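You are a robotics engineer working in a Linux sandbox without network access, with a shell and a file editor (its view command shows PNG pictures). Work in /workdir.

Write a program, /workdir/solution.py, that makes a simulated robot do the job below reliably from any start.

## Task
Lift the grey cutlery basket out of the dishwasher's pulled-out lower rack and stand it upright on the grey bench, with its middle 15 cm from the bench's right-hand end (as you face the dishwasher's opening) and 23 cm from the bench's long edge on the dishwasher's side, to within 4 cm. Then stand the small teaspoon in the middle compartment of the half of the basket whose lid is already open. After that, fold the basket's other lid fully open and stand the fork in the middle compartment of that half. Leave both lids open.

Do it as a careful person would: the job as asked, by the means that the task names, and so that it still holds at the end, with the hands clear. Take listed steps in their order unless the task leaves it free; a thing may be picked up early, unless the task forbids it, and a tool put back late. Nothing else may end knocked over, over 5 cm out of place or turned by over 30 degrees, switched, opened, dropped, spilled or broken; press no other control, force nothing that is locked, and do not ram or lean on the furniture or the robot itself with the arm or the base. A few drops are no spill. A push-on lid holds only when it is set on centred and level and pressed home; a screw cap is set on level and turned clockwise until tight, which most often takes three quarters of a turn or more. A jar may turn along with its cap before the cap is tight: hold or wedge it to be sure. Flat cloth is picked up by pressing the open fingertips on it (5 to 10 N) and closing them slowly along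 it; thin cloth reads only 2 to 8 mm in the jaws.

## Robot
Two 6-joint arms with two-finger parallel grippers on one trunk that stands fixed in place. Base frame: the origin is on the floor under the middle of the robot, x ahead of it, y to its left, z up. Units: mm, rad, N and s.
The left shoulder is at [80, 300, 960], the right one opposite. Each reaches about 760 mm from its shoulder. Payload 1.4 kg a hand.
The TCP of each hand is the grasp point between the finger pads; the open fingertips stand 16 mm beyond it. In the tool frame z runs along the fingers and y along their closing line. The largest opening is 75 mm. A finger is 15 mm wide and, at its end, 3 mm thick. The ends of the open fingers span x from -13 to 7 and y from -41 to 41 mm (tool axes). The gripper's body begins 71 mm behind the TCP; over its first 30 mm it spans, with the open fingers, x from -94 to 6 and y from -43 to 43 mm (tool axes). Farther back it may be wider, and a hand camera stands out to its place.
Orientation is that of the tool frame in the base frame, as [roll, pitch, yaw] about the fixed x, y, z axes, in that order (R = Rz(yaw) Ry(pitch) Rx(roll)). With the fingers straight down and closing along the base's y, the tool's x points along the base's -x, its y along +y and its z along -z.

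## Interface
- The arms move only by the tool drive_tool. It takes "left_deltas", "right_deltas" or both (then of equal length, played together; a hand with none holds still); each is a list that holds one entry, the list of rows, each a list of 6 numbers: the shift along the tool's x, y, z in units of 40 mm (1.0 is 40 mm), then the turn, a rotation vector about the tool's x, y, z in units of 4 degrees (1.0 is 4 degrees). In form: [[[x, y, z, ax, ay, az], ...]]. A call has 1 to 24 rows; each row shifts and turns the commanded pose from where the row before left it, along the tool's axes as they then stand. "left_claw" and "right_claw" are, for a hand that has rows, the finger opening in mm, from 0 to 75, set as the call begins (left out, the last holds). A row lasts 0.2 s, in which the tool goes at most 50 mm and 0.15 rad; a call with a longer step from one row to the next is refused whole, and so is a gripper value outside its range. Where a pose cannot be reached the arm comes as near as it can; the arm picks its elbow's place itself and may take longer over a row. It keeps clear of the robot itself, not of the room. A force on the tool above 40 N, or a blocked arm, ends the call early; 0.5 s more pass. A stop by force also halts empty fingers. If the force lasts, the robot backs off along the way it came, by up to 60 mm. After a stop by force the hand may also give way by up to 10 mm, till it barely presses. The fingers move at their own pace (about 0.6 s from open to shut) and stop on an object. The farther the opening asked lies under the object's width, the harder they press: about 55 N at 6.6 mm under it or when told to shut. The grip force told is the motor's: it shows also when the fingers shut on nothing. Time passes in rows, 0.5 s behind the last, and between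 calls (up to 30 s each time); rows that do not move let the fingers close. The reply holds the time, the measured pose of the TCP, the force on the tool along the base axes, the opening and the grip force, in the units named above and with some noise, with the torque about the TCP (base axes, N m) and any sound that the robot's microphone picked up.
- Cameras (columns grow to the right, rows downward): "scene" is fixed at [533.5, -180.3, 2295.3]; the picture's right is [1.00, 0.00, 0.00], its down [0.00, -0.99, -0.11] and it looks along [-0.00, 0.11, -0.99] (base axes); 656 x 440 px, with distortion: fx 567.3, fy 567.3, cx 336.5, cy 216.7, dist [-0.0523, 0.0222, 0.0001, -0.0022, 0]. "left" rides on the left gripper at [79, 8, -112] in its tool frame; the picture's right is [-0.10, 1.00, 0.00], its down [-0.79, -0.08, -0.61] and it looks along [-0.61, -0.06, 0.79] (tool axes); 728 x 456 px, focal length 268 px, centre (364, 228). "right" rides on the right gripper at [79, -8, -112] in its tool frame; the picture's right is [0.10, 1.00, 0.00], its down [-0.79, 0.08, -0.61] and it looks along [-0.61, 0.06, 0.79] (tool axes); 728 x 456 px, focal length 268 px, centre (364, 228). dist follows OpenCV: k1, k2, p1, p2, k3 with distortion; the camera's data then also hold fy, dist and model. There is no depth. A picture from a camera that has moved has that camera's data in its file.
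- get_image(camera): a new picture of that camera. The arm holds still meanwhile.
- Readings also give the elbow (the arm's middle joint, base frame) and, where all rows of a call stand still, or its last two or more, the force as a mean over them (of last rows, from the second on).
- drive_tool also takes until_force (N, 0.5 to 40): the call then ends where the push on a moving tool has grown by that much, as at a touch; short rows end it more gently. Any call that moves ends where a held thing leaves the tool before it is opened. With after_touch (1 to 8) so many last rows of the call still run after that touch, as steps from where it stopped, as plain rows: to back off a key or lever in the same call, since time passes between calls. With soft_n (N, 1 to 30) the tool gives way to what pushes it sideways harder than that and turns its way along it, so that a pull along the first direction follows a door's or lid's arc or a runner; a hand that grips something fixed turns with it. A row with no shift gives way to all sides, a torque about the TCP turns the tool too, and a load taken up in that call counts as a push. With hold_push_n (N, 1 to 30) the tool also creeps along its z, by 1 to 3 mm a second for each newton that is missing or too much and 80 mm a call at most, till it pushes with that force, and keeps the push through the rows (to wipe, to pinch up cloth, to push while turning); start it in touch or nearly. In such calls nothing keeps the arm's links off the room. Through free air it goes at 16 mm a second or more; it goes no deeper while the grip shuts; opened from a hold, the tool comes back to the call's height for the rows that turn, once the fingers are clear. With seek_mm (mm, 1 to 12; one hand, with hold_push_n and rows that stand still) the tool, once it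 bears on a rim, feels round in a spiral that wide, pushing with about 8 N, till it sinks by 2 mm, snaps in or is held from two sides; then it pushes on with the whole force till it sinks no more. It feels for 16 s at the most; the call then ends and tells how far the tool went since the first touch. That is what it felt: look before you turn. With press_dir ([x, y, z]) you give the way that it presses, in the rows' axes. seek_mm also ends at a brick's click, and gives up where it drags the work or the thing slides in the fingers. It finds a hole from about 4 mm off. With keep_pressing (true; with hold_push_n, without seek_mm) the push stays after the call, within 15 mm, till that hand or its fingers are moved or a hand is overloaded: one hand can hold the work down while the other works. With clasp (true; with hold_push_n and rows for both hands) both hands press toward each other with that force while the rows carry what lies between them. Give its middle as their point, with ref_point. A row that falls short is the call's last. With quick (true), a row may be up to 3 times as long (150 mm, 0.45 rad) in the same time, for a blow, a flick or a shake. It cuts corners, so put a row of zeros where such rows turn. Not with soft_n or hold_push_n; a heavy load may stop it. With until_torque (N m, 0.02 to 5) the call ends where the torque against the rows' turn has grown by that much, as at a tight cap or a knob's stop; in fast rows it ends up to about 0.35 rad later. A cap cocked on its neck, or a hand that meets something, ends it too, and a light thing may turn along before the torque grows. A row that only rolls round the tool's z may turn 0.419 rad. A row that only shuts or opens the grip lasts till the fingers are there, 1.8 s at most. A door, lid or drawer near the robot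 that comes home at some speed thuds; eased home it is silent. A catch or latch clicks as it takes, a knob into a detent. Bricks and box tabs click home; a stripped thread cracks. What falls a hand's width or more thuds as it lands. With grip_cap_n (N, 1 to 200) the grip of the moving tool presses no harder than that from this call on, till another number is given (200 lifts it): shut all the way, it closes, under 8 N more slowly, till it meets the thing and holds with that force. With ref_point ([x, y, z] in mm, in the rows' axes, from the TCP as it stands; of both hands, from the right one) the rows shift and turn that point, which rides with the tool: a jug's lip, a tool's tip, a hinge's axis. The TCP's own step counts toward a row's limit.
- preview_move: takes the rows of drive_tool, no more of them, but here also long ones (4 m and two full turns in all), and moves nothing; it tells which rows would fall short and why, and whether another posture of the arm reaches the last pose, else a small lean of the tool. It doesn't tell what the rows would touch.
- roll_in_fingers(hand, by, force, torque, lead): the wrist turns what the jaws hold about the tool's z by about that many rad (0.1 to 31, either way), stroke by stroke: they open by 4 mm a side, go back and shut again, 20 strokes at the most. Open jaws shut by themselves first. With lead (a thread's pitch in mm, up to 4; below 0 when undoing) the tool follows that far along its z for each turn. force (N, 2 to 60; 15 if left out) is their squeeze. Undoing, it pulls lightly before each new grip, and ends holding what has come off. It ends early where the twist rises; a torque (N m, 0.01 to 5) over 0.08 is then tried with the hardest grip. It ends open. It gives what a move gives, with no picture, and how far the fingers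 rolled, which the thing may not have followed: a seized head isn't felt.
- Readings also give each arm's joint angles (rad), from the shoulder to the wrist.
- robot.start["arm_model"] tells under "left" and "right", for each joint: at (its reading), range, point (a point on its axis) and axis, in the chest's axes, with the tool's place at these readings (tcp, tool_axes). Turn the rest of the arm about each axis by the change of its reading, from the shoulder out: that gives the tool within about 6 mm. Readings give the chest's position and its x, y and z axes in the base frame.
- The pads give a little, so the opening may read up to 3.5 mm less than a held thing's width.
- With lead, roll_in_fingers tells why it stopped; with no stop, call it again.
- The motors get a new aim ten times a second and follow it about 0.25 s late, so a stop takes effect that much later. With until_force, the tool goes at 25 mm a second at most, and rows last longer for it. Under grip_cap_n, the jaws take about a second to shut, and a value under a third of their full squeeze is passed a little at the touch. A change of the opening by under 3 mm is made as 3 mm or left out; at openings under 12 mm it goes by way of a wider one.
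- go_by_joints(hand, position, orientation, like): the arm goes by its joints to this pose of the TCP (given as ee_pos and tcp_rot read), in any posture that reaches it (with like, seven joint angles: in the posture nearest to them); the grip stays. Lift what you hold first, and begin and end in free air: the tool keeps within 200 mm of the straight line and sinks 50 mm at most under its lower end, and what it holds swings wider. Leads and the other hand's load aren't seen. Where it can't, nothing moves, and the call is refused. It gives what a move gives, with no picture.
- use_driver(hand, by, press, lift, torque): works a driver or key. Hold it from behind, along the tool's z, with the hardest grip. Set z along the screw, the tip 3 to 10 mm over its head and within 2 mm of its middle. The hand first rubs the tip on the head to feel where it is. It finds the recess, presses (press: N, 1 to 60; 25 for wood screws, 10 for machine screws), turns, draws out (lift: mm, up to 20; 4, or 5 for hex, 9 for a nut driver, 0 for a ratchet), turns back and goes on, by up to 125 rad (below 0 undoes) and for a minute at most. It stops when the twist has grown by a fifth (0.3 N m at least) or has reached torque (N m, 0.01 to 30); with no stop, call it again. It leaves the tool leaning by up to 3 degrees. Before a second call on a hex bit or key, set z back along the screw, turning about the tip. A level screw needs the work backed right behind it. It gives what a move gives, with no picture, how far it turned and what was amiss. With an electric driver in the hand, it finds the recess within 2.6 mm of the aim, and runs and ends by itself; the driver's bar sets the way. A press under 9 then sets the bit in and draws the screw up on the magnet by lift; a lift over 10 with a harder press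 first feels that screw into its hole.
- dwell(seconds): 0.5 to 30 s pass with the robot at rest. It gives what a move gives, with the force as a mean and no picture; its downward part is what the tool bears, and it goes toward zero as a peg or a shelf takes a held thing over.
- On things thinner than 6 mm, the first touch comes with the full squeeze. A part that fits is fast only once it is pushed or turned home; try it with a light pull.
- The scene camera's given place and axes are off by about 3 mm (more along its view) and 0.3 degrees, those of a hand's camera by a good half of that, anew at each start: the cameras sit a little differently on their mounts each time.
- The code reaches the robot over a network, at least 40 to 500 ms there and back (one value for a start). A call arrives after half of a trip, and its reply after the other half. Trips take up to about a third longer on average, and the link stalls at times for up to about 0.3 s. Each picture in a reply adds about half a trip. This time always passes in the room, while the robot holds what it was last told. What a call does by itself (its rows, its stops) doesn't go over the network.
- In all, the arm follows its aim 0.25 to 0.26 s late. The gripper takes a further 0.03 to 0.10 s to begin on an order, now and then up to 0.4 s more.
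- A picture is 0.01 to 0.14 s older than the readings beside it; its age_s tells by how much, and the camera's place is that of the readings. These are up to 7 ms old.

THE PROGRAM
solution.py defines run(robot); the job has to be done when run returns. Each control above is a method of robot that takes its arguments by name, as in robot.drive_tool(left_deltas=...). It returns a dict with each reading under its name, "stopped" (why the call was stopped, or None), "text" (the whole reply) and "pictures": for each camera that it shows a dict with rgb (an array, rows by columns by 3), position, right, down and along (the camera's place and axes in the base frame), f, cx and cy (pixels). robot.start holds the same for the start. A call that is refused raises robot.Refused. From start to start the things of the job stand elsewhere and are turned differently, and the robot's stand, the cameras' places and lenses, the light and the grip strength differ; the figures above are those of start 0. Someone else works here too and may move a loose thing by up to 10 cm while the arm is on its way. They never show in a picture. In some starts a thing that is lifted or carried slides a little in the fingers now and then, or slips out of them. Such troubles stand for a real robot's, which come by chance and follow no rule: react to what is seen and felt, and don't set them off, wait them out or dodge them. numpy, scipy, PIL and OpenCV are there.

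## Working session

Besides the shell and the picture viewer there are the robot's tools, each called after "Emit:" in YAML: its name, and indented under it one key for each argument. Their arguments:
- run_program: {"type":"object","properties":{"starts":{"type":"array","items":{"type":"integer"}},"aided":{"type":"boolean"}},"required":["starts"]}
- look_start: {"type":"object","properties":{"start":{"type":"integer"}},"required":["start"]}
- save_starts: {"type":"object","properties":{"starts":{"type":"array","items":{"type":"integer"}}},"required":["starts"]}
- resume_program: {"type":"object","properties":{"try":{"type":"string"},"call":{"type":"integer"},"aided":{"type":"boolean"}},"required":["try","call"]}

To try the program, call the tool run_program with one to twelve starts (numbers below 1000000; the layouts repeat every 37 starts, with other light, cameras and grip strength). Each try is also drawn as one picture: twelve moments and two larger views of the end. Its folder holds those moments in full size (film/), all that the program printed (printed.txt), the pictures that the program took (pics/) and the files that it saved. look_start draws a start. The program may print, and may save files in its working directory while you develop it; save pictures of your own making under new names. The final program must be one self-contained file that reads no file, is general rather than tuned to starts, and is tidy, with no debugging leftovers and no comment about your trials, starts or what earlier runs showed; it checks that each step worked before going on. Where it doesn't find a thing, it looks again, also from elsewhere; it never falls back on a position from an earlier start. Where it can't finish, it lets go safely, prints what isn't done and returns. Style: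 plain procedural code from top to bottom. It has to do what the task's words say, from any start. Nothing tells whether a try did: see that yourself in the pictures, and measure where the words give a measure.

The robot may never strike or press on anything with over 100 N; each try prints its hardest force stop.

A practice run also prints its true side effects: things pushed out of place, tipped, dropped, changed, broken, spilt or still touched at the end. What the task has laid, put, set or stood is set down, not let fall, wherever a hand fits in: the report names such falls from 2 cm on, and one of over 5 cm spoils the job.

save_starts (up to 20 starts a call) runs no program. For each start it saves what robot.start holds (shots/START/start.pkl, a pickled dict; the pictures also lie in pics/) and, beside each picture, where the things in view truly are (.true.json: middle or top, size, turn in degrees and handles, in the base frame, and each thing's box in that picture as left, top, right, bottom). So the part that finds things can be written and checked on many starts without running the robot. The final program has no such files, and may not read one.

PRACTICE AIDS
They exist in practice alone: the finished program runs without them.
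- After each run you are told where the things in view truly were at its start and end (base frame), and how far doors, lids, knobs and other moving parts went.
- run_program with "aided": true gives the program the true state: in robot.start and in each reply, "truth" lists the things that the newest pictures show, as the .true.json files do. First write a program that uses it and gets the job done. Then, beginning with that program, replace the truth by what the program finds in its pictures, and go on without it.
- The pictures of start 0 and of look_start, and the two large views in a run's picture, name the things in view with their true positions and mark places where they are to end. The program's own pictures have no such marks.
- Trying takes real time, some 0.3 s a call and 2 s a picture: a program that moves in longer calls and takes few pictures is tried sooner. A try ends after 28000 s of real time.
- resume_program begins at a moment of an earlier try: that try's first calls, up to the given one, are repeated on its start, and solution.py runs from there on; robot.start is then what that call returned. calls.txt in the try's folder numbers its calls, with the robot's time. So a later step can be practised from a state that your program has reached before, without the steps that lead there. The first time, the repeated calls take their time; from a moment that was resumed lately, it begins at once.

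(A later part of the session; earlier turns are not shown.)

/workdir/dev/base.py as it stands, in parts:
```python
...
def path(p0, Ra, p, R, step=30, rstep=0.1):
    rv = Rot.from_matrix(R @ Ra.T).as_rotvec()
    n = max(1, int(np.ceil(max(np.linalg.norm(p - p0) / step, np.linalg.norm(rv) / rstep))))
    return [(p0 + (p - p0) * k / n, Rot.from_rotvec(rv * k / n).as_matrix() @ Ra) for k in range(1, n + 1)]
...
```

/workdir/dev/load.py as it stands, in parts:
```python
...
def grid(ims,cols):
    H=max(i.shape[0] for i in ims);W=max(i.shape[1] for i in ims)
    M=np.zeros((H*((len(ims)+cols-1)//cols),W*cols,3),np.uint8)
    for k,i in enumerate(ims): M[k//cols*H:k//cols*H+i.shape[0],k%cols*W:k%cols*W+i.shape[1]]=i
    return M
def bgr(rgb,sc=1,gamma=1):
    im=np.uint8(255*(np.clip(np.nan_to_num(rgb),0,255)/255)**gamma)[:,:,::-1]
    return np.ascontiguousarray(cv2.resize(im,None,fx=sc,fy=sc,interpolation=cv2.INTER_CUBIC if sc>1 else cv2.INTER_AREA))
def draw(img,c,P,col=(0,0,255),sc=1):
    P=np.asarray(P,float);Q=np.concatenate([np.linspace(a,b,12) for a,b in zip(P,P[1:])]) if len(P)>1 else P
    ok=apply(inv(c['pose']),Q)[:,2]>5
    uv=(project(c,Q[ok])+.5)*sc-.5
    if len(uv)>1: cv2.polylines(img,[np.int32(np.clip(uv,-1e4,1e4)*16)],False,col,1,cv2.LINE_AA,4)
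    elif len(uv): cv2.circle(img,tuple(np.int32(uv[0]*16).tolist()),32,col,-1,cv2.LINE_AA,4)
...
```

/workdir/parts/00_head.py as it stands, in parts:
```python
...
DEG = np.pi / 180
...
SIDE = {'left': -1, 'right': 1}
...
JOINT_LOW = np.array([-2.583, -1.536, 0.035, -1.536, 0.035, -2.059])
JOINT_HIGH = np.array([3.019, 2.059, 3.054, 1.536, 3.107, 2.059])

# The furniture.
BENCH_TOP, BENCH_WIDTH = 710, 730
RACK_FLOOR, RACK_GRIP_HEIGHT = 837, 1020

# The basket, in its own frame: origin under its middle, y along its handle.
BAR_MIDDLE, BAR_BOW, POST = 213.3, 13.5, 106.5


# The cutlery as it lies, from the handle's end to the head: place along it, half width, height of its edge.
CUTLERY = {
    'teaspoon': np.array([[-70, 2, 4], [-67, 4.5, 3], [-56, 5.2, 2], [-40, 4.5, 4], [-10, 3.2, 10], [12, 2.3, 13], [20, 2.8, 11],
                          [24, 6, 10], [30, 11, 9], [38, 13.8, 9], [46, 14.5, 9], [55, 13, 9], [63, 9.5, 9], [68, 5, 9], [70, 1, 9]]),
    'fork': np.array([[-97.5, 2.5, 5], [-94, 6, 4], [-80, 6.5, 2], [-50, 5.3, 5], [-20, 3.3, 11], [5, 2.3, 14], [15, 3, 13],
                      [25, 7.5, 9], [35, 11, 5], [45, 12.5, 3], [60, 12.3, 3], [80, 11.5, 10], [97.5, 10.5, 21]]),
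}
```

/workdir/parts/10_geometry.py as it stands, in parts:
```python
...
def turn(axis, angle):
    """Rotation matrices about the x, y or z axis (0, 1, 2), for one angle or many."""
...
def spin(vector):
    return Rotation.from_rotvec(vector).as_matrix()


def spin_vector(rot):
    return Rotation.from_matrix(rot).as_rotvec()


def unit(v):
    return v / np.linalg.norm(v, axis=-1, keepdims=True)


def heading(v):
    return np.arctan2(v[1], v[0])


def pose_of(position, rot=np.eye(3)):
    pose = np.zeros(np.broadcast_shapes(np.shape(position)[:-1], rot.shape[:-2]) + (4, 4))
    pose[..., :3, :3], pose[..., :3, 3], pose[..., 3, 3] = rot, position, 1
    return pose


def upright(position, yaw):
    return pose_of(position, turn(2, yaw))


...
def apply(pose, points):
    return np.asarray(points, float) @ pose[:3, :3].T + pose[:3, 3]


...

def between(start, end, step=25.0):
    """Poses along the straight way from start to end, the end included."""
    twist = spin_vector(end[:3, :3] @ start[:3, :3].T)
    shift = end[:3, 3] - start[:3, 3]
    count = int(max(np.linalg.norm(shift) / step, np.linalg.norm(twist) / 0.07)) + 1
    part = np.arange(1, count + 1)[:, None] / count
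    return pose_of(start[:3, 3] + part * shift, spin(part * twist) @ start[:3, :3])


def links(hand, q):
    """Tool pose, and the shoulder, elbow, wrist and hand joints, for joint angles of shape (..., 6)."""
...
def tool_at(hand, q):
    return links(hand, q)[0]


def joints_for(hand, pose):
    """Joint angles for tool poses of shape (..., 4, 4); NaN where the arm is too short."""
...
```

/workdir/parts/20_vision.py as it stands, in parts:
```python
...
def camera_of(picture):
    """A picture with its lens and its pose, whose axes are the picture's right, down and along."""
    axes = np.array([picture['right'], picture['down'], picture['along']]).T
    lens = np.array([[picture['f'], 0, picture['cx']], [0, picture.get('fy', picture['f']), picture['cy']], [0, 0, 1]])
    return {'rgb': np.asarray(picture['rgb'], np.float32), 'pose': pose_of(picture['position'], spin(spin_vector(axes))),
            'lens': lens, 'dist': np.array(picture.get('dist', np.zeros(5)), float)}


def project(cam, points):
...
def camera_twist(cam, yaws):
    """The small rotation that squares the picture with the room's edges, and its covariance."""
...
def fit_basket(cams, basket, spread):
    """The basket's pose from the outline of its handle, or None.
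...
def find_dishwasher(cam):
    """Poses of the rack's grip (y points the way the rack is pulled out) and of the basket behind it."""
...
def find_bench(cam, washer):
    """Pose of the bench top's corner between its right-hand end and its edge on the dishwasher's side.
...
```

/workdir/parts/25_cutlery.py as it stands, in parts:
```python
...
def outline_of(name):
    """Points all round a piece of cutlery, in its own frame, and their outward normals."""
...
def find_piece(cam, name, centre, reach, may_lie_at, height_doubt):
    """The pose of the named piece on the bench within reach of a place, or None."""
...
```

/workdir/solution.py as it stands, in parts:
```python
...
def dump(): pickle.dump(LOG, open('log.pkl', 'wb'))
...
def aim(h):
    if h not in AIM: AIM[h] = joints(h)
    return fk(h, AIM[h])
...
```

View /workdir/view/a.png

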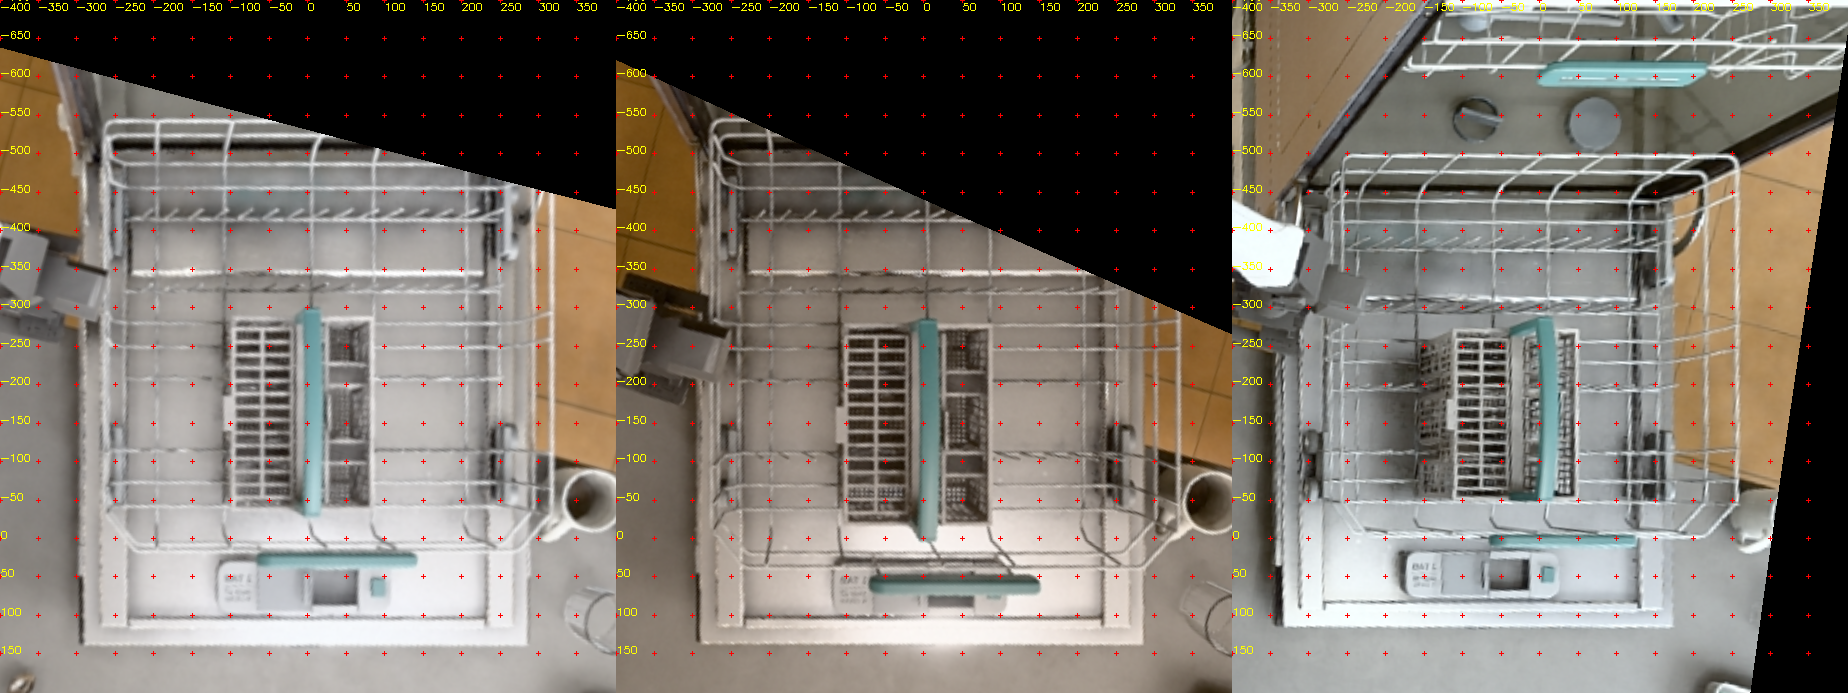

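```bash
cd /workdir; cat > parts/30_planning.py <<'E'
# ---------------------------------------------------------------- keeping clear of things

def box(pose, xs, ys, zs):
    spans = np.array([xs, ys, zs], float)
    return pose @ pose_of(spans.mean(1)), np.ptp(spans, axis=1) / 2


def hinge(basket, half, angle):
    """The frame of the lid of one half (+1 or -1): x runs from the hinge to the tab, z is the lid's upper face."""
    return basket @ upright([half * HINGE[0], 0, HINGE[1]], np.pi * (half < 0)) @ pose_of([0, 0, 0], turn(1, -angle))


def obstacles(hand, skip=()):
    """Boxes round everything known that this hand's arm must not meet, but for the named things."""
    base = np.eye(4)
    things = {'robot': [box(base, (-65, 165), (-420, 420), (800, 893)), box(base, (-40, 40), (-40, 40), (893, 2000))]}
    for other in set(SIDE) - {hand}:
        tool, shoulder, elbow, wrist = links(other, read_joints(other))[:4]
        things['arm'] = [box(tool, (-100, 100), (-62, 62), (-240, 16))]
        for a, b in ((shoulder, elbow), (elbow, wrist)):
            along = turn(2, heading(b - a)) @ turn(1, np.arccos(unit(b - a)[2]))
            things['arm'].append(box(pose_of(a, along), (-60, 60), (-45, 45), (-45, norm(b - a) + 45)))
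    if 'bench' in WORLD:
        washer = WORLD['washer']
        things['bench'] = [box(WORLD['bench'], (0, 1700), (0, BENCH_WIDTH), (-100, 0))]
        things['washer'] = [box(washer, (-300, 300), (-500, 138), (BENCH_TOP, 790)), box(washer, (-275, 275), (-500, 110), (790, 835)),
                            box(washer, (-305, 305), (-1100, -478), (0, 1650)), box(washer, (-95, 95), (-15, 12), (950, 1032))]
        things['rack'] = [box(washer, (-260, 260), (-500, 8), (835, 965))]
    if 'basket' in WORLD:
        basket = WORLD['basket']
        things['basket'] = [box(basket, (-81, 81), (-113, 113), (0, 90)), box(basket, (-14, 14), (-113, 113), (90, 131))]
        things['handle'] = [box(basket, (-10, 10), (-45, 45), (205, 219))]
        for half in (1, -1):
            things['basket'] += [box(basket, (half * 77, half * 81), (-113, 113), (90, 128)),
                                 box(basket, (-81, 81), (half * 109, half * 113), (90, 128)),
                                 box(basket, (-10, 10), (half * 100, half * 113), (128, 207))]
            things['handle'].append(box(basket, (-10, 10), (half * 45, half * 100), (196, 216)))
            lid = hinge(basket, half, WORLD['lids'][half])
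            things['lid', half] = [box(lid, (0, LID_WIDTH), (-103, 103), (-3, 3)), box(lid, (LID_WIDTH, TAB_END), (-20, 20), (-3, 3))]
    for name, pose in WORLD['lying'].items():
        things[name] = [box(pose, CUTLERY[name][[0, -1], 0], (-14, 14), (0, CUTLERY[name][:, 2].max()))]
    for name, half in WORLD['standing'].items():
        things[name] = [box(WORLD['basket'], (half * 10, half * 110), (-60, 60), (90, np.ptp(CUTLERY[name][:, 0])))]
    boxes = [one for name, group in things.items() if name not in skip for one in group]
    return inv(np.array([pose for pose, _ in boxes])), np.array([size for _, size in boxes])


def hand_balls(claw):
    """Balls (x, y, z, radius) in the tool frame that stand for the hand; those of the fingertips come first."""
    fin = [(5, 14), (-8, 14), (5, 5), (-15, 5), (5, -5), (-25, -5), (5, -15), (-35, -15), (5, -25), (-20, -25), (-46, -25),
           (5, -35), (-57, -35), (5, -45), (-30, -45), (-72, -45), (4, -55), (-20, -55), (-45, -55), (-70, -55), (-91, -55)]
    balls = [(x, side * (claw / 2 + 2 + face * 0.3 * (14 - z)), z, 2) for x, z in fin for side in (1, -1) for face in (0, 1)]
    balls += [(x, y, -73, 12) for x in (-6, -32, -58, -84) for y in (-34, -11, 11, 34)]
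    balls += [(-44, 0, z, 31) for z in (-105, -135, -165)]
    return np.array(balls + [(x, 0, -112, 12) for x in (0, 20, 40, 60)] + [(87, 0, -114, 22)], float)


def arm_balls(hand, q, claw, load):
    """Centres and radii of balls round the hand, its load and the arm, for joint angles of shape (n, 6)."""
    tool, shoulder, elbow, wrist, knuckle, motor = links(hand, q)
    local = np.vstack([hand_balls(claw), load])
    centres = local[:, :3] @ tool[:, :3, :3].transpose(0, 2, 1) + tool[:, None, :3, 3]
    limbs = [(knuckle + 70 * motor, 38), (wrist + 50 * motor, 35), (wrist, 42), (elbow, 55), ((shoulder + elbow) / 2, 40)]
    limbs += [(elbow + part * (wrist - elbow), 38) for part in (0.2, 0.4, 0.6, 0.8)]
    return np.concatenate([centres, np.stack([c for c, _ in limbs], 1)], 1), np.r_[local[:, 3], [r for _, r in limbs]]


def box_distance(boxes, points):
    """Signed distance from each point to the nearest box."""
    flat, nearest = points.reshape(-1, 3).T.astype(np.float32), np.inf
    for inverse, size in zip(*map(np.float32, boxes)):
        over = np.abs(inverse[:3, :3] @ flat + inverse[:3, 3:]) - size[:, None]
        nearest = np.minimum(nearest, np.sqrt(np.square(np.maximum(over, 0)).sum(0)) + np.minimum(over.max(0), 0))
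    return nearest.reshape(points.shape[:-1])


def clearance(hand, q, boxes, claw, load=NO_LOAD, tips=True):
    """The room that the arm has at each set of joint angles, toward the boxes and toward its own links."""
    centres, radii = arm_balls(hand, q, claw, load)
    gaps = (box_distance(boxes, centres) - radii)[:, 0 if tips else 16:].min(1)
    shoulder, elbow, wrist, knuckle = links(hand, q)[1:5]
    outlying = np.r_[0, len(hand_balls(claw)) - 1 + np.arange(len(load) + 1)]
    for a, b in ((shoulder - [0, 0, 60], elbow), (elbow, wrist)):
        offset, limb = centres[:, outlying] - a[:, None], (b - a)[:, None]
        part = np.clip((offset * limb).sum(2) / np.square(limb).sum(2), 0, 1)[..., None]
        gaps = np.minimum(gaps, (norm(offset - part * limb, axis=2) - radii[outlying] - 35).min(1))
    outward = np.sum((knuckle - shoulder) * turn(2, SIDE[hand] * q[:, 0])[:, :, 0], 1)
    return np.minimum(gaps, outward - 40)


def joint_room(q):
    """How far the nearest joint is from its limit, or the elbow from being straight."""
    return np.nan_to_num(np.minimum(np.minimum(q - JOINT_LOW, JOINT_HIGH - q).min(-1), q[..., 2] - 0.42), nan=-1)


def ease(hand, poses, boxes, claw, load=NO_LOAD, tips=True):
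    """A mark in mm for each of n ways through k tool poses, shape (n, k, 4, 4); above zero it can be done."""
    q = joints_to_reach(hand, poses)
    marks = 200 * (joint_room(q).min(1) - 1.5 * DEG)
    able = marks > 0
    if able.any():
        gaps = clearance(hand, q[able].reshape(-1, 6), boxes, claw, load, tips)
        marks[able] = np.minimum(marks[able], gaps.reshape(able.sum(), -1).min(1))
    return marks


def joint_way(start, end, step):
    """Joint angles from start to end, the end included, so close that the tool moves by about step between them."""
    count = int(np.abs(end - start) @ [400, 350, 300, 200, 150, 60] / step) + 1
    return np.linspace(start, end, count + 1)[1:]


def route(hand, start, goal):
    """Sets of joint angles that lead to the goal through free air, or None."""
    boxes, claw, load = obstacles(hand), ARM[hand]['claw'], ARM[hand]['load']
    ends = np.array([start, goal])
    end_gaps = clearance(hand, ends, boxes, claw, load)

    def free(a, b):
        q = joint_way(a, b, 25)
        needed = np.minimum(30, (end_gaps - 3 + 50 * norm(q[:, None] - ends, axis=2)).min(1))
        return all((clearance(hand, q[k::4], boxes, claw, load) > needed[k::4]).all() for k in range(min(4, len(q))))

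    if free(start, goal):
        return [goal]
    random = np.random.default_rng(0)
    vias = start + random.random((900, 1)) * (goal - start) + random.normal(size=(900, 6)) * random.uniform(0.1, 0.8, (900, 1))
    vias = vias[joint_room(vias) > 5 * DEG]
    vias = vias[clearance(hand, vias, boxes, claw, load) > 45]
    from_start, to_goal = [], []
    for via in sorted(vias, key=lambda via: norm(via - ends, axis=1).sum())[:120]:
        from_start += [via] * free(start, via)
        to_goal += [via] * free(via, goal)
        if from_start and to_goal and from_start[-1] is to_goal[-1]:
            return [via, goal]
    return next(([a, b, goal] for a in from_start[:15] for b in to_goal[:15] if free(a, b)), None)


E
cat > parts/40_motion.py <<'E'
# ---------------------------------------------------------------- moving

def read_pose(hand):
    return pose_of(NOW[hand + '_ee_pos'], Rotation.from_euler('xyz', NOW[hand + '_tcp_rot']).as_matrix())


def read_joints(hand):
    q = joints_for(hand, read_pose(hand))
    return q if np.isfinite(q).all() else np.delete(NOW[hand + '_joint angles'], 2)


def true_tool(hand, q):
    return tool_at(hand, q + ARM[hand]['offset'])


def joints_to_reach(hand, poses):
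    return joints_for(hand, poses) - ARM[hand]['offset']


def tool_now(hand):
    return true_tool(hand, read_joints(hand))


def tool_aimed(hand):
    return true_tool(hand, ARM[hand]['aim'])


def rest_where_it_is(hand):
    ARM[hand].update(sent=read_pose(hand), aim=read_joints(hand), bias=np.zeros(6), lean=np.zeros(6))


def drive(hand, way, claw=None, **options):
    """Plays sets of joint angles as rows, with allowances for sag and friction."""
    arm = ARM[hand]
    if claw is not None:
        arm['claw'], options[hand + '_claw'] = claw, float(claw)
    rows = []
    for q in way:
        arm['lean'] = np.where(np.abs(q - arm['aim']) > 0.001, np.sign(q - arm['aim']), arm['lean'])
        command = np.clip(q + arm['bias'] + FRICTION * arm['lean'], JOINT_LOW + 0.002, JOINT_HIGH - 0.002)
        for pose in between(arm['sent'], tool_at(hand, command), 45, 0.14):
            move = inv(arm['sent']) @ pose
            rows.append(np.r_[move[:3, 3] / 40, spin_vector(move[:3, :3]) / (4 * DEG)].tolist())
            arm['sent'] = pose
        arm['aim'] = q
    for first in range(0, len(rows), 24):
        NOW.update(WORLD['robot'].drive_tool(**{hand + '_deltas': [rows[first:first + 24]]}, **options))
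        if NOW['stopped']:
            rest_where_it_is(hand)
            raise Setback('the %s arm was stopped: %s' % (hand, NOW['stopped']))


def settle(hand, within):
    """Leads the soft arm on till its readings are at the aim."""
    arm = ARM[hand]
    for _ in range(4):
        miss = inv(tool_aimed(hand)) @ tool_now(hand)
        if max(norm(miss[:3, 3]), 100 * norm(spin_vector(miss[:3, :3]))) < within:
            return
        error = arm['aim'] - read_joints(hand)
        arm['lean'] = np.where(np.abs(error) > 0.0015, np.sign(error), arm['lean'])
        arm['bias'] = np.clip(arm['bias'] + 0.9 * error, -0.1, 0.1)
        drive(hand, [arm['aim']])


def glide(hand, poses, step=25.0, within=2.0, claw=None):
    """Moves the tool in straight lines through the poses."""
    stops = [tool_aimed(hand)] + list(np.reshape(poses, (-1, 4, 4)))
    way = joints_to_reach(hand, np.concatenate([between(a, b, step) for a, b in zip(stops, stops[1:])]))
    if not np.isfinite(way).all() or (way < JOINT_LOW - 0.03).any() or (way > JOINT_HIGH + 0.03).any():
        raise Setback('the %s arm cannot follow the line' % hand)
    drive(hand, way, claw)
    if within:
        settle(hand, within)


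def travel(hand, goal, within=3.0, claw=None):
    """Goes through free air to a tool pose or to a set of joint angles."""
    goal = goal if np.ndim(goal) == 1 else joints_to_reach(hand, goal)
    vias = route(hand, ARM[hand]['aim'], goal) if np.isfinite(goal).all() else None
    if vias is None:
        raise Setback('the %s arm finds no free way' % hand)
    stops = [ARM[hand]['aim']] + vias
    drive(hand, np.concatenate([joint_way(a, b, 55) for a, b in zip(stops, stops[1:])]), claw)
    if within:
        settle(hand, within)


def set_claw(hand, claw, **options):
    drive(hand, [ARM[hand]['aim']] * 3, claw, **options)
    return NOW[hand + '_opening']


def park(hand):
    travel(hand, PARKED, within=None)


E
python3 - <<'E'
import re
p='/workdir/parts/10_geometry.py';s=open(p).read()
s=s.replace("def between(start, end, step=25.0):","def between(start, end, step=25.0, turn_step=0.07):").replace("np.linalg.norm(twist) / 0.07","np.linalg.norm(twist) / turn_step").replace("np.linalg.norm","norm")
open(p,'w').write(s)
p='/workdir/parts/00_head.py';s=open(p).read()
s=s.replace("""

# The furniture.""","""
FRICTION = np.array([0.12, 0.33, 0.3, 0.22, 0.24, 0.27]) * DEG
PARKED = np.array([0, -35, 125, 60, 90, 0]) * DEG

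# The furniture.""").replace("""POST = 213.3, 13.5, 106.5

""","""POST = 213.3, 13.5, 106.5
HINGE, LID_WIDTH, TAB_END, LID_OPEN = (12, 128), 72, 81, 86 * DEG
""")
s=s.rstrip()+'''

NO_LOAD = np.zeros((0, 4))
NOW, ARM, WORLD = {}, {}, {}  # the newest readings, each arm's state, and what is known of the room


class Setback(Exception):
    """A step did not go as it should."""


'''
open(p,'w').write(s)
E
cat > dev/log_tail.py <<'E'


# ---- development only
import pickle as _pickle, traceback as _tb
np.set_printoptions(precision=1, suppress=True, linewidth=170)
_LOG = []
class _Spy:
    def __init__(s, robot): s.r = robot; s.start = robot.start; s.Refused = robot.Refused; s.n = 0
    def __getattr__(s, name):
        def call(**k):
            r = getattr(s.r, name)(**k); s.n += 1
            import copy, sys
            f = sys._getframe(1); where = []
            while f and f.f_code.co_name != 'run': where.append(f.f_code.co_name); f = f.f_back
            _LOG.append(dict(n=s.n, call=name, args=k, reply=r, now={a: b for a, b in NOW.items() if a not in ('pictures', 'truth')}, arm=copy.deepcopy(ARM), world=copy.deepcopy({a: b for a, b in WORLD.items() if a != 'robot'}), where=where[::-1]))
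            return r
        return call
def show(hand, tag=''):
    T, A = tool_now(hand), tool_aimed(hand)
    print(len(_LOG), tag, hand[0], 't', NOW['t'], 'p', T[:3, 3], 'err', T[:3, 3] - A[:3, 3], spin_vector(T[:3, :3] @ A[:3, :3].T) / DEG, 'F', NOW[hand + '_force'], 'open', NOW[hand + '_opening'])
_run = run
def run(robot):
    try: _run(_Spy(robot))
    except Exception: print(_tb.format_exc())
    finally: _pickle.dump((robot.start, _LOG), open('log.pkl', 'wb'))
E
cat > dev/e4.py <<'E'
def run(robot):
    NOW.update(robot.start); WORLD.update(robot=robot, lying={}, standing={})
    for h in SIDE:
        ARM[h] = dict(offset=np.zeros(6), claw=75, load=NO_LOAD); rest_where_it_is(h)
    cam = camera_of(robot.start['pictures']['scene'])
    WORLD['washer'], WORLD['basket'] = find_dishwasher(cam); WORLD['bench'] = find_bench(cam, WORLD['washer']); WORLD['lids'] = {1: 0, -1: LID_OPEN}
    for h in SIDE: park(h); show(h, 'parked'); robot.get_image(camera=h)
    robot.get_image(camera='scene')
    T = {t['name']: t for t in robot.start['truth']}
    rng = np.random.default_rng(0)
    for h, target, dist, n in (('right', apply(WORLD['basket'], [0, 0, 190]), (190, 330), 14), ('left', (np.array(T['teaspoon']['centre']) + T['fork']['centre']) / 2, (210, 330), 16)):
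        N = 4000
        R = Rotation.random(N, random_state=1).as_matrix()
        eye = target - R @ unit(np.array([-.25, 0, 1])) * rng.uniform(*dist, (N, 1))
        P = pose_of(eye - R @ [79, 0, -112], R)
        good = (ease(h, P[:, None], obstacles(h), 75) > 40) & (eye[:, 2] > target[2] + (130 if h == 'left' else -20))
        print(h, good.sum())
        for pose in P[good][:n]:
            try: travel(h, pose, within=1.5)
            except Setback as e: print(e); continue
            show(h); robot.get_image(camera=h)
        park(h)
E
cat > dev/mk.sh <<'E'
#!/bin/bash
# mk.sh [extra files]: development build
cd /workdir; cat parts/[0-9]*.py "$@" dev/log_tail.py > solution.py; python3 -m py_compile solution.py
E
chmod +x dev/mk.sh; dev/mk.sh dev/e4.py
cat > dev/fake.py <<'E'
"""Dry run: kinematic stand-in for the robot."""
import sys,pickle,runpy,json,numpy as np
from scipy.spatial.transform import Rotation as Rot
s=sys.argv[1] if len(sys.argv)>1 else 0
st=pickle.load(open(f'/workdir/shots/{s}/start.pkl','rb'));st['truth']=json.load(open(f'/workdir/shots/{s}/pics/000_scene.true.json'))['things']
g=runpy.run_path('/workdir/solution.py')
class Robot:
    start=st; Refused=KeyboardInterrupt
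    def __init__(s): s.r=dict(st)
    def drive_tool(s,**k):
        r=dict(s.r)
        for h in ('left','right'):
            if h+'_deltas' not in k: continue
            p=np.array(r[h+'_ee_pos']);R=Rot.from_euler('xyz',r[h+'_tcp_rot']).as_matrix()
            for row in k[h+'_deltas'][0]:
                p=p+R@np.array(row[:3])*40;R=R@Rot.from_rotvec(np.radians(row[3:])*4).as_matrix();r['t']=round(r['t']+.2,1)
            r[h+'_ee_pos']=list(p);r[h+'_tcp_rot']=list(Rot.from_matrix(R).as_euler('xyz'))
        s.r=r;return r
    def get_image(s,camera): return s.r
    def dwell(s,**k): return s.r
import os;os.chdir('/tmp');g['run'](Robot())
E
time python3 dev/fake.py 21
```

```text
1 parked l t 2.2 p [ 255.3  300.  1005.8] err [-0.3  0.  -0.4] [-0.  -0.3  0. ] F [-0.2, -0.6, 0.0] open 75.0
3 parked r t 3.4 p [ 253.6 -300.7 1005.1] err [-2.  -0.7 -1. ] [-0.2  0.2 -0.1] F [0.1, -0.5, -0.1] open 75.0
right 88
10  r t 7.6 p [ 545.6 -174.8 1081.9] err [2.6 2.1 1.3] [ 0.4 -0.6 -0.3] F [0.1, -0.5, -0.1] open 75.0
17  r t 13.8 p [ 618.3 -267.5 1059.9] err [ 1.1 -0.1 -5.6] [0.1 0.6 0. ] F [0.1, -0.5, -0.1] open 75.0
23  r t 17.6 p [ 504.4 -200.6 1071.2] err [0.3 1.  1.7] [ 0.5 -0.5 -0.3] F [0.1, -0.5, -0.1] open 75.0
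29  r t 20.4 p [ 535.  -199.1 1067.2] err [2.1 2.  0.8] [ 0.1 -0.4 -0.2] F [0.1, -0.5, -0.1] open 75.0
35  r t 24.0 p [ 597.6 -206.5 1068.3] err [ 2.3  0.9 -1.2] [-0.   0.1  0. ] F [0.1, -0.5, -0.1] open 75.0
42  r t 30.0 p [ 568.  -230.  1052.9] err [ 1.2  2.3 -3.2] [0.4 0.1 0.1] F [0.1, -0.5, -0.1] open 75.0
48  r t 32.2 p [ 530.  -280.4 1085.2] err [ 1.4 -0.2  4.6] [ 0.4 -0.4 -0.1] F [0.1, -0.5, -0.1] open 75.0
55  r t 42.2 p [ 578.  -185.3 1114.9] err [ 1.5  2.  -0.8] [-0.3 -0.1 -0.1] F [0.1, -0.5, -0.1] open 75.0
61  r t 45.4 p [ 632.6 -255.4 1079.3] err [ 2.   0.1 -4.7] [ 0.3  0.5 -0.2] F [0.1, -0.5, -0.1] open 75.0
67  r t 47.4 p [ 547.7 -294.1 1122.8] err [ 1.  -1.3  1.4] [-0.2 -0.4 -0.4] F [0.1, -0.5, -0.1] open 75.0
73  r t 50.2 p [ 559.4 -231.9 1150.5] err [ 2.1  1.4 -0.8] [-0.3 -0.  -0.1] F [0.1, -0.5, -0.1] open 75.0
79  r t 54.0 p [ 572.9 -311.2 1077.1] err [ 0.6 -0.1  1.4] [-0.1 -0.4  0. ] F [0.1, -0.5, -0.1] open 75.0
85  r t 58.0 p [ 572.9 -181.4 1096.2] err [ 1.1  2.  -1.1] [ 0.1 -0.2 -0.4] F [0.1, -0.5, -0.1] open 75.0
91  r t 62.2 p [ 586.5 -305.9 1125.2] err [ 2.1 -0.1 -1.7] [ 0.4  0.3 -0.3] F [0.1, -0.5, -0.1] open 75.0
left 196
94  l t 70.0 p [380.7 141.6 892.8] err [ 0.4 -0.2 -0.4] [ 0.4  0.2 -0.4] F [-0.2, -0.6, 0.0] open 75.0
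96  l t 73.8 p [382.8 249.3 812.2] err [-0.1  0.1  1. ] [-0.2 -0.4 -0.2] F [-0.2, -0.6, 0.0] open 75.0
102  l t 78.2 p [393.9 284.5 853.6] err [ 0.7  2.2 -1.8] [0.3 0.7 0.6] F [-0.2, -0.6, 0.0] open 75.0
105  l t 85.0 p [352.  110.6 842.4] err [ 1.2 -0.3 -0.6] [ 0.6 -0.  -0.2] F [-0.2, -0.6, 0.0] open 75.0
112  l t 91.8 p [416.4 186.2 848.3] err [2.  0.7 2. ] [-0.  -0.3  0.7] F [-0.2, -0.6, 0.0] open 75.0
114  l t 93.0 p [367.4 136.1 867.7] err [0.7 1.  0.3] [ 0.4 -0.3 -0.1] F [-0.2, -0.6, 0.0] open 75.0
121  l t 99.0 p [391.9 330.5 880.9] err [-0.9  0.8  0.4] [-0.2  0.6  0.6] F [-0.2, -0.6, 0.0] open 75.0
124  l t 107.0 p [346.1 240.4 869.3] err [0.5 1.2 0.2] [ 0.4 -0.2  0.1] F [-0.2, -0.6, 0.0] open 75.0
130  l t 112.0 p [417.8 284.3 813.9] err [ 0.5  1.1 -1.4] [-0.1  0.7  0.6] F [-0.2, -0.6, 0.0] open 75.0
132  l t 116.4 p [345.5 232.2 817.1] err [0.3 1.3 0.1] [ 0.4 -0.2  0.2] F [-0.2, -0.6, 0.0] open 75.0
134  l t 119.6 p [393.6 185.2 823.3] err [ 0.7  0.6 -1.2] [0.5 0.1 0.5] F [-0.2, -0.6, 0.0] open 75.0
136  l t 122.4 p [402.3 248.8 812.6] err [0.4 1.  0.2] [-0.1  0.1  0.7] F [-0.2, -0.6, 0.0] open 75.0
142  l t 124.4 p [353.  255.1 887.4] err [-1.1  0.8 -0.1] [-0.2  0.5  0.7] F [-0.2, -0.6, 0.0] open 75.0
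148  l t 127.6 p [393.1 253.9 820.5] err [ 2.2  0.1 -1.2] [-0.   0.1 -0. ] F [-0.2, -0.6, 0.0] open 75.0
150  l t 130.2 p [392.  162.8 801.7] err [ 0.7  0.6 -1.1] [ 0.5 -0.1  0.5] F [-0.2, -0.6, 0.0] open 75.0
152  l t 133.8 p [372.2 251.7 817.3] err [-0.   1.3  0.1] [ 0.  -0.   0.2] F [-0.2, -0.6, 0.0] open 75.0
real	0m1.400s
user	0m1.735s
sys	0m0.143s
```

```bash
cd /workdir; python3 - <<'E'
import sys;sys.path.insert(0,'dev')
from load import *
for q in ([0,-60,125,80,90,0],[0,-55,115,80,90,0],[0,-50,105,80,90,0],[0,-60,110,80,90,0],[0,-65,125,75,90,0]):
    T,sh,el,wr,kn,m=links('left',np.array(q)*DEG);print(q,T[:3,3],T[:3,2],el,wr,kn,apply(T,[87,0,-114]))
E
```

```text
[0, -60, 125, 80, 90, 0] [ 149.8  300.  1027.8] [ 0.6  0.  -0.8] [-148.6  300.  1092. ] [  48.1  300.  1249.9] [  90.5  300.  1189.3] [  13.2  300.  1071.3]
[0, -55, 115, 80, 90, 0] [ 166.7  300.  1073.5] [ 0.6  0.  -0.8] [-136.3  300.  1111.4] [  45.9  300.  1285.9] [  93.5  300.  1229.2] [  26.8  300.  1104.9]
[0, -50, 105, 80, 90, 0] [ 182.8  300.  1118.3] [ 0.7  0.  -0.7] [-122.2  300.  1129.7] [  44.   300.  1319.4] [  96.4  300.  1267. ] [  40.7  300.  1137.4]
[0, -60, 110, 80, 90, 0] [ 156.3  300.  1107.3] [ 0.8  0.  -0.6] [-148.6  300.  1092. ] [   0.5  300.  1295.4] [  57.2  300.  1247.9] [  13.   300.  1113.9]
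[0, -65, 125, 75, 90, 0] [ 161.7  300.  1045. ] [ 0.7  0.  -0.7] [-159.3  300.  1071.6] [  22.9  300.  1246. ] [  75.2  300.  1193.7] [  19.6  300.  1064.1]
```

```bash
cd /workdir; sed -i 's/PARKED = np.array(\[0, -35, 125, 60, 90, 0\])/PARKED = np.array([0, -45, 112, 78, 90, 0])/' parts/00_head.py; dev/mk.sh dev/e4.py; python3 dev/fake.py 21 | head -3
```

```text
1 parked l t 2.2 p [ 195.3  300.  1074.2] err [-1.9  0.  -1.3] [ 0.   0.2 -0. ] F [-0.2, -0.6, 0.0] open 75.0
3 parked r t 4.0 p [ 196.  -300.  1077.4] err [-1.2 -0.   1.9] [-0.  -0.4  0. ] F [0.1, -0.5, -0.1] open 75.0
right 88
```

Emit:
run_program:
  starts: [21]
  aided: true

```text
start 21: the program ran to its end; ended at 186 s after 118 calls; force stops 0; side effects: none; picture: runs/008_start21/film.png
truly, at the start (base frame, mm): cutlery basket middle [696.0, -236.0, 946.0], turned 165.0 degrees; loading bench top [1000.0, 85.0, 710.0], turned -180.0 degrees; teaspoon middle [476.0, 231.0, 717.0], turned -117.0 degrees; right basket lid middle [649.0, -224.0, 965.0], turned to -0.0 degrees (shut 0.0, open 86.0); fork middle [309.0, 191.0, 721.0], turned 81.0 degrees; basket middle right well top [659.0, -226.0, 840.0], turned 165.0 degrees; steel dishwasher lower rack middle [710.0, -292.0, 880.0], slid to 525.0 (shut 0.0, open 525.0); left basket lid middle [710.0, -240.0, 1001.0], turned to 86.0 degrees (shut 0.0, open 86.0); steel dishwasher door middle [717.0, -266.0, 764.0], turned to 90.0 degrees (shut 0.0, open 90.0)
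truly, at the end (base frame, mm): cutlery basket middle [696.0, -236.0, 946.0], turned 165.0 degrees; loading bench top [1000.0, 85.0, 710.0], turned -180.0 degrees; teaspoon middle [476.0, 231.0, 717.0], turned -117.0 degrees; right basket lid middle [649.0, -224.0, 965.0], turned to -0.0 degrees (shut 0.0, open 86.0); fork middle [309.0, 191.0, 721.0], turned 81.0 degrees; basket middle right well top [659.0, -226.0, 840.0], turned 165.0 degrees
truly, parts that move: right basket lid turns from 0 (shut) to 86 (open) degrees: -0 at the start, -0 to -0 on the way, -0 at the end; steel dishwasher lower rack slides from 0 (shut) to 525 (open) mm: 525 at the start, 525 to 525 on the way, 525 at the end; left basket lid turns from 0 (shut) to 86 (open) degrees: 86 at the start, 86 to 86 on the way, 86 at the end; steel dishwasher door turns from 0 (shut) to 90 (open) degrees: 90 at the start, 90 to 90 on the way, 90 at the end; steel dishwasher tablet cover slides from 0 (shut) to 66 (open) mm: 66 at the start, 66 to 66 on the way, 66 at the end; steel dishwasher cover release key slides from 0 (shut) to 2 (open) mm: -0 at the start, -0 to -0 on the way, -0 at the end; front cup shelf turns from 0 (shut) to 95 (open) degrees: -0 at the start, -0 to -0 on the way, -0 at the end

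31  r t 44.0 p [ 528.9 -279.9 1079.4] err [ 0.3  0.3 -1.2] [ 0.   0.1 -0.2] F [0.0, 0.8, -3.9] open 75.0
38  r t 57.7 p [ 576.8 -186.9 1115.8] err [0.3 0.4 0.1] [-0.3  0.2  0.2] F [0.5, 0.3, -0.8] open 75.0
44  r t 64.0 p [ 630.2 -255.  1081.7] err [-0.3  0.5 -2.3] [-0.1  0.5 -0.2] F [6.0, -1.2, 2.4] open 75.0
50  r t 69.3 p [ 545.5 -292.6 1121.4] err [-1.2  0.1 -0.1] [-0.1  0.2  0.1] F [-3.7, -0.1, -2.3] open 75.0
53  r t 72.8 p [ 556.4 -233.2 1150.7] err [-0.8  0.1 -0.6] [-0.2  0.2 -0.1] F [-5.3, -3.2, -5.9] open 75.0
56  r t 77.3 p [ 572.5 -311.4 1075.7] err [ 0.2 -0.3 -0. ] [ 0.1  0.1 -0.1] F [3.3, -1.5, 0.6] open 75.0
59  r t 82.0 p [ 571.8 -183.5 1098.2] err [ 0.  -0.1  0.9] [ 0.   0.1 -0.1] F [-4.9, -2.9, -2.9] open 75.0
63  r t 87.7 p [ 584.2 -305.4 1127.3] err [-0.2  0.4  0.4] [ 0.1 -0.1  0. ] F [7.7, -2.2, 5.1] open 75.0
left 196
67  l t 97.7 p [381.  141.7 893.7] err [ 0.7 -0.1  0.5] [-0.3 -0.   0.1] F [-3.4, 3.4, -1.3] open 75.0
70  l t 103.0 p [383.8 249.2 811.3] err [0.9 0.  0. ] [-0.1 -0.1  0. ] F [3.9, -0.6, -1.1] open 75.0
73  l t 108.2 p [394.  281.8 855.8] err [ 0.8 -0.4  0.5] [-0.1  0.3  0.2] F [-6.2, -1.6, -1.3] open 75.0
78  l t 117.9 p [350.8 111.3 842.8] err [ 0.   0.3 -0.1] [ 0.3  0.3 -0.1] F [-0.5, 1.4, -1.0] open 75.0
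83  l t 126.8 p [413.2 185.5 846.7] err [-1.3  0.   0.4] [ 0.1 -0.1 -0.2] F [8.3, -2.4, -0.2] open 75.0
85  l t 128.7 p [367.6 135.2 867.5] err [0.9 0.2 0.1] [ 0.1 -0.   0. ] F [2.7, -2.3, -0.7] open 75.0
89  l t 136.0 p [391.4 329.8 880.6] err [-1.4  0.1  0.1] [-0.   0.1 -0.2] F [-3.1, -1.6, 0.6] open 75.0
92  l t 145.3 p [346.1 238.7 869.3] err [ 0.5 -0.4  0.2] [-0.1  0.4 -0.1] F [1.9, 1.2, 0.3] open 75.0
95  l t 151.0 p [416.7 282.4 815. ] err [-0.6 -0.8 -0.3] [-0.1  0.2  0.2] F [-4.4, -1.7, 0.9] open 75.0
98  l t 157.0 p [345.2 230.7 817.2] err [-0.  -0.2  0.2] [-0.2  0.3  0.3] F [3.6, 1.7, -1.7] open 75.0
101  l t 161.7 p [393.1 184.6 825.2] err [0.1 0.1 0.7] [-0.1 -0.1 -0. ] F [-3.1, 0.9, 0.7] open 75.0
104  l t 165.9 p [401.1 247.9 811.5] err [-0.8  0.2 -0.9] [-0.   0.3  0.1] F [5.1, -0.1, -1.1] open 75.0
107  l t 168.6 p [354.9 254.4 887.7] err [0.8 0.1 0.2] [0.1 0.1 0.1] F [2.8, 0.3, -0.6] open 75.0
110  l t 172.5 p [390.5 254.5 822. ] err [-0.4  0.8  0.3] [-0.1  0.1  0.3] F [-3.0, -0.3, 1.3] open 75.0
112  l t 175.8 p [392.  161.4 803.7] err [ 0.7 -0.8  0.8] [-0.3 -0.2  0.1] F [-3.5, 3.1, 0.7] open 75.0
116  l t 181.7 p [371.  250.9 817.4] err [-1.3  0.5  0.2] [0.1 0.2 0.1] F [-3.6, -2.9, -1.1] open 75.0
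```

```bash
cd /workdir; cat >> dev/load.py <<'E'
def log(run):
    return pickle.load(open(glob.glob(f'/workdir/runs/{int(run):03d}_*/log.pkl')[0],'rb'))
def shots_of(run):
    st,L=log(run);out=[]
    for e in L:
        if e['call']=='get_image':
            n=e['args']['camera'];c=camera_of(e['reply']['pictures'][n]);c.update(name=n,e=e)
            if n!='scene': NOW.update(e['now']);c['q']=read_joints(n);c['read']=read_pose(n)
            out.append(c)
    return out
def truth(r): return {t['name']:t for t in r.get('truth',[])}
def dots(im,c,P,col=(0,0,255),sc=1):
    for uv in project(c,P): cv2.circle(im,tuple(np.int32(np.clip(((uv+.5)*sc-.5)*16,-3e4,3e4)).tolist()),12,col,-1,cv2.LINE_AA,4)
def draw_basket(im,c,B,sc=1,col=(0,0,255)):
    y=np.linspace(-112.2,112.2,15);z=BAR_MIDDLE+5.7-BAR_BOW*(y/POST)**2
    for x in(-10.2,10.2): draw(im,c,apply(B,np.vstack([[x,-112.2,131],np.c_[0*y+x,y,z],[x,112.2,131]])),col,sc)
    draw(im,c,apply(B,[[81,-112,127],[81,112,127],[-81,112,127],[-81,-112,127],[81,-112,127]]),(0,255,0),sc)
E
cat > dev/t8.py <<'E'
from load import *
C=shots_of(8);st,L=log(8);T=truth(st);B=upright([696,-236,837],165*DEG);ims=[];out=[]
for c in C:
    h=c['name']
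    if h=='scene': continue
    v,cov=camera_twist(c,[0,-15*DEG]);tcp=c['read'][:3,3]
    M=pose_of(tcp,spin(v))@pose_of(-tcp);c['pose']=M@c['pose'];d=None
    im=bgr(c['rgb'],1,.7)
    if h=='right':
        b=fit_basket([c],B,[12,12,12,.003,.003,.01])
        if b is not None: d=apply(B,[0,0,213])-apply(b,[0,0,213]);draw_basket(im,c,b)
        ds=[d]
    else:
        ds=[]
        for n in CUTLERY:
            F=upright([*T[n]['centre'][:2],710],T[n]['yaw']*DEG)
            r=find_piece(c,n,F[:3,3],30,lambda P:np.ones(P.shape[:2],bool),8)
            if r is not None and r[1]>.3: ds.append(F[:3,3]-r[3][:3,3]);dots(im,c,apply(r[3],outline_of(n)[0]))
    print(h[0],(c['q']/DEG).round(),'rot',v/DEG,'tcp shift',*ds);ims.append(cv2.resize(im,None,fx=.6,fy=.6,interpolation=cv2.INTER_AREA));out.append((h,c['q'],v,ds))
pickle.dump(out,open('dev/c008.pkl','wb'))
cv2.imwrite('view/a.png',grid(ims[2:14]+ims[16:28],4))
E
python3 dev/t8.py
```

```text
l [  0. -45. 112.  78.  90.  -0.] rot [ 0.4 -6.6 -2.1] tcp shift [11.2 -4.2 -1.7]
r [  1. -45. 112.  78.  90.   1.] rot [-0.3  4.5 -0.4] tcp shift None
r [ 25.   5. 108.   1. 136.  78.] rot [-2.1  4.3 -0.8] tcp shift [10.6 -7.4 -9.3]
r [ -5.  18.  98.  -4.  48. -75.] rot [ 0.7  5.7 -1. ] tcp shift None
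r [ 21.  -6. 123. -14. 121.  29.] rot [-1.8  4.7 -0.8] tcp shift None
r [ 26.   6. 115. -16. 126. -32.] rot [-2.3  4.4 -1.1] tcp shift None
r [ 21.  17.  97.   4. 112. -91.] rot [-1.9  4.9 -0.6] tcp shift None
r [  9.   6. 124. -30. 108.  63.] rot [-0.5  5.1 -0.9] tcp shift None
r [-10.  -1. 120. -11.  69.  77.] rot [ 1.2  5.4 -1.1] tcp shift None
r [  26.   25.   67.   46.  124. -103.] rot [-3.1  4.1 -0.6] tcp shift [ 0.9  1.5 -6.9]
r [ -1.  26.  71.  29.  58. -70.] rot [-0.3  5.9 -1. ] tcp shift None
r [ -1.   3.  92.  27.  70. -80.] rot [-0.1  6.  -1. ] tcp shift None
r [ 17.  17.  65.  52. 102. -92.] rot [-2.1  4.7 -0.7] tcp shift [  2.6  -3.4 -15.1]
r [ -11.    8.  109.   -1.   46. -100.] rot [ 0.9  5.8 -0.9] tcp shift None
r [ 28.  23.  77.  28. 129. -75.] rot [-2.8  4.2 -0.5] tcp shift [  8.5  -1.9 -13.1]
r [-11.  34.  41.  57.  58.   5.] rot [ 0.8  5.6 -1. ] tcp shift None
l [ 36.  38.  78.  72. 109. -13.] rot [-4.1 -3.3 -1.3] tcp shift [-5.  -9.9 -2.9]
l [ -3.  18. 128.  19.  54. -53.] rot [-0.4 -6.7 -2. ] tcp shift [ 27.  -12.2  -8.4]
l [-13.  29. 104.  50.  66.  40.] rot [ 0.7 -6.8 -1.4] tcp shift [-0.5  6.6 -1.6]
l [ 54.  42.  95.  67. 121. -88.] rot [-4.9 -1.1 -0.4] tcp shift
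l [ 19.  40.  82.  68. 105.  65.] rot [-2.5 -4.3 -1.5] tcp shift [-3.1 -6.7  0.8]
l [ 37.  34.  89.  64. 119.  45.] rot [-3.7 -2.7 -1.4] tcp shift [-5.2 -8.9 -2.7]
l [-27.  32. 101.  66.  58.  76.] rot [ 2.1 -6.9 -1.2] tcp shift [-6.7  8.5  3.1]
l [ 15.  -6. 139.  29.  80. -90.] rot [-1.9 -5.7 -2. ] tcp shift [-0.6 -9.8  2.2]
l [-13.  46.  88.  58.  61.  20.] rot [ 0.5 -7.2 -1.3] tcp shift [-1.8  6.4 -2.9]
l [ 12.  -2. 154.  -1.  72. -82.] rot [-1.3 -6.  -2.1] tcp shift
l [ 25.  29. 105.  39. 101.  -8.] rot [-3.3 -4.2 -2. ] tcp shift [ 0.9 -6.3  2. ]
l [ -2.  28. 112.  34.  78.  38.] rot [-0.6 -6.3 -1.9] tcp shift [0.6 2.7 2.7]
l [ -6.   3. 126.  38.  77.  57.] rot [ 0.5 -5.9 -2.1] tcp shift [2.5 2.4 1.4]
l [ -3.  22. 119.  26.  65.  -7.] rot [-0.  -6.5 -1.6] tcp shift [8.9 1.3 0.3]
l [ 35.  38.  99.  42. 120.  15.] rot [-4.5  2.2 -5.3] tcp shift
l [ -2.  11. 136.  11.  60. -38.] rot [ 0.1 -6.6 -2.3] tcp shift
```

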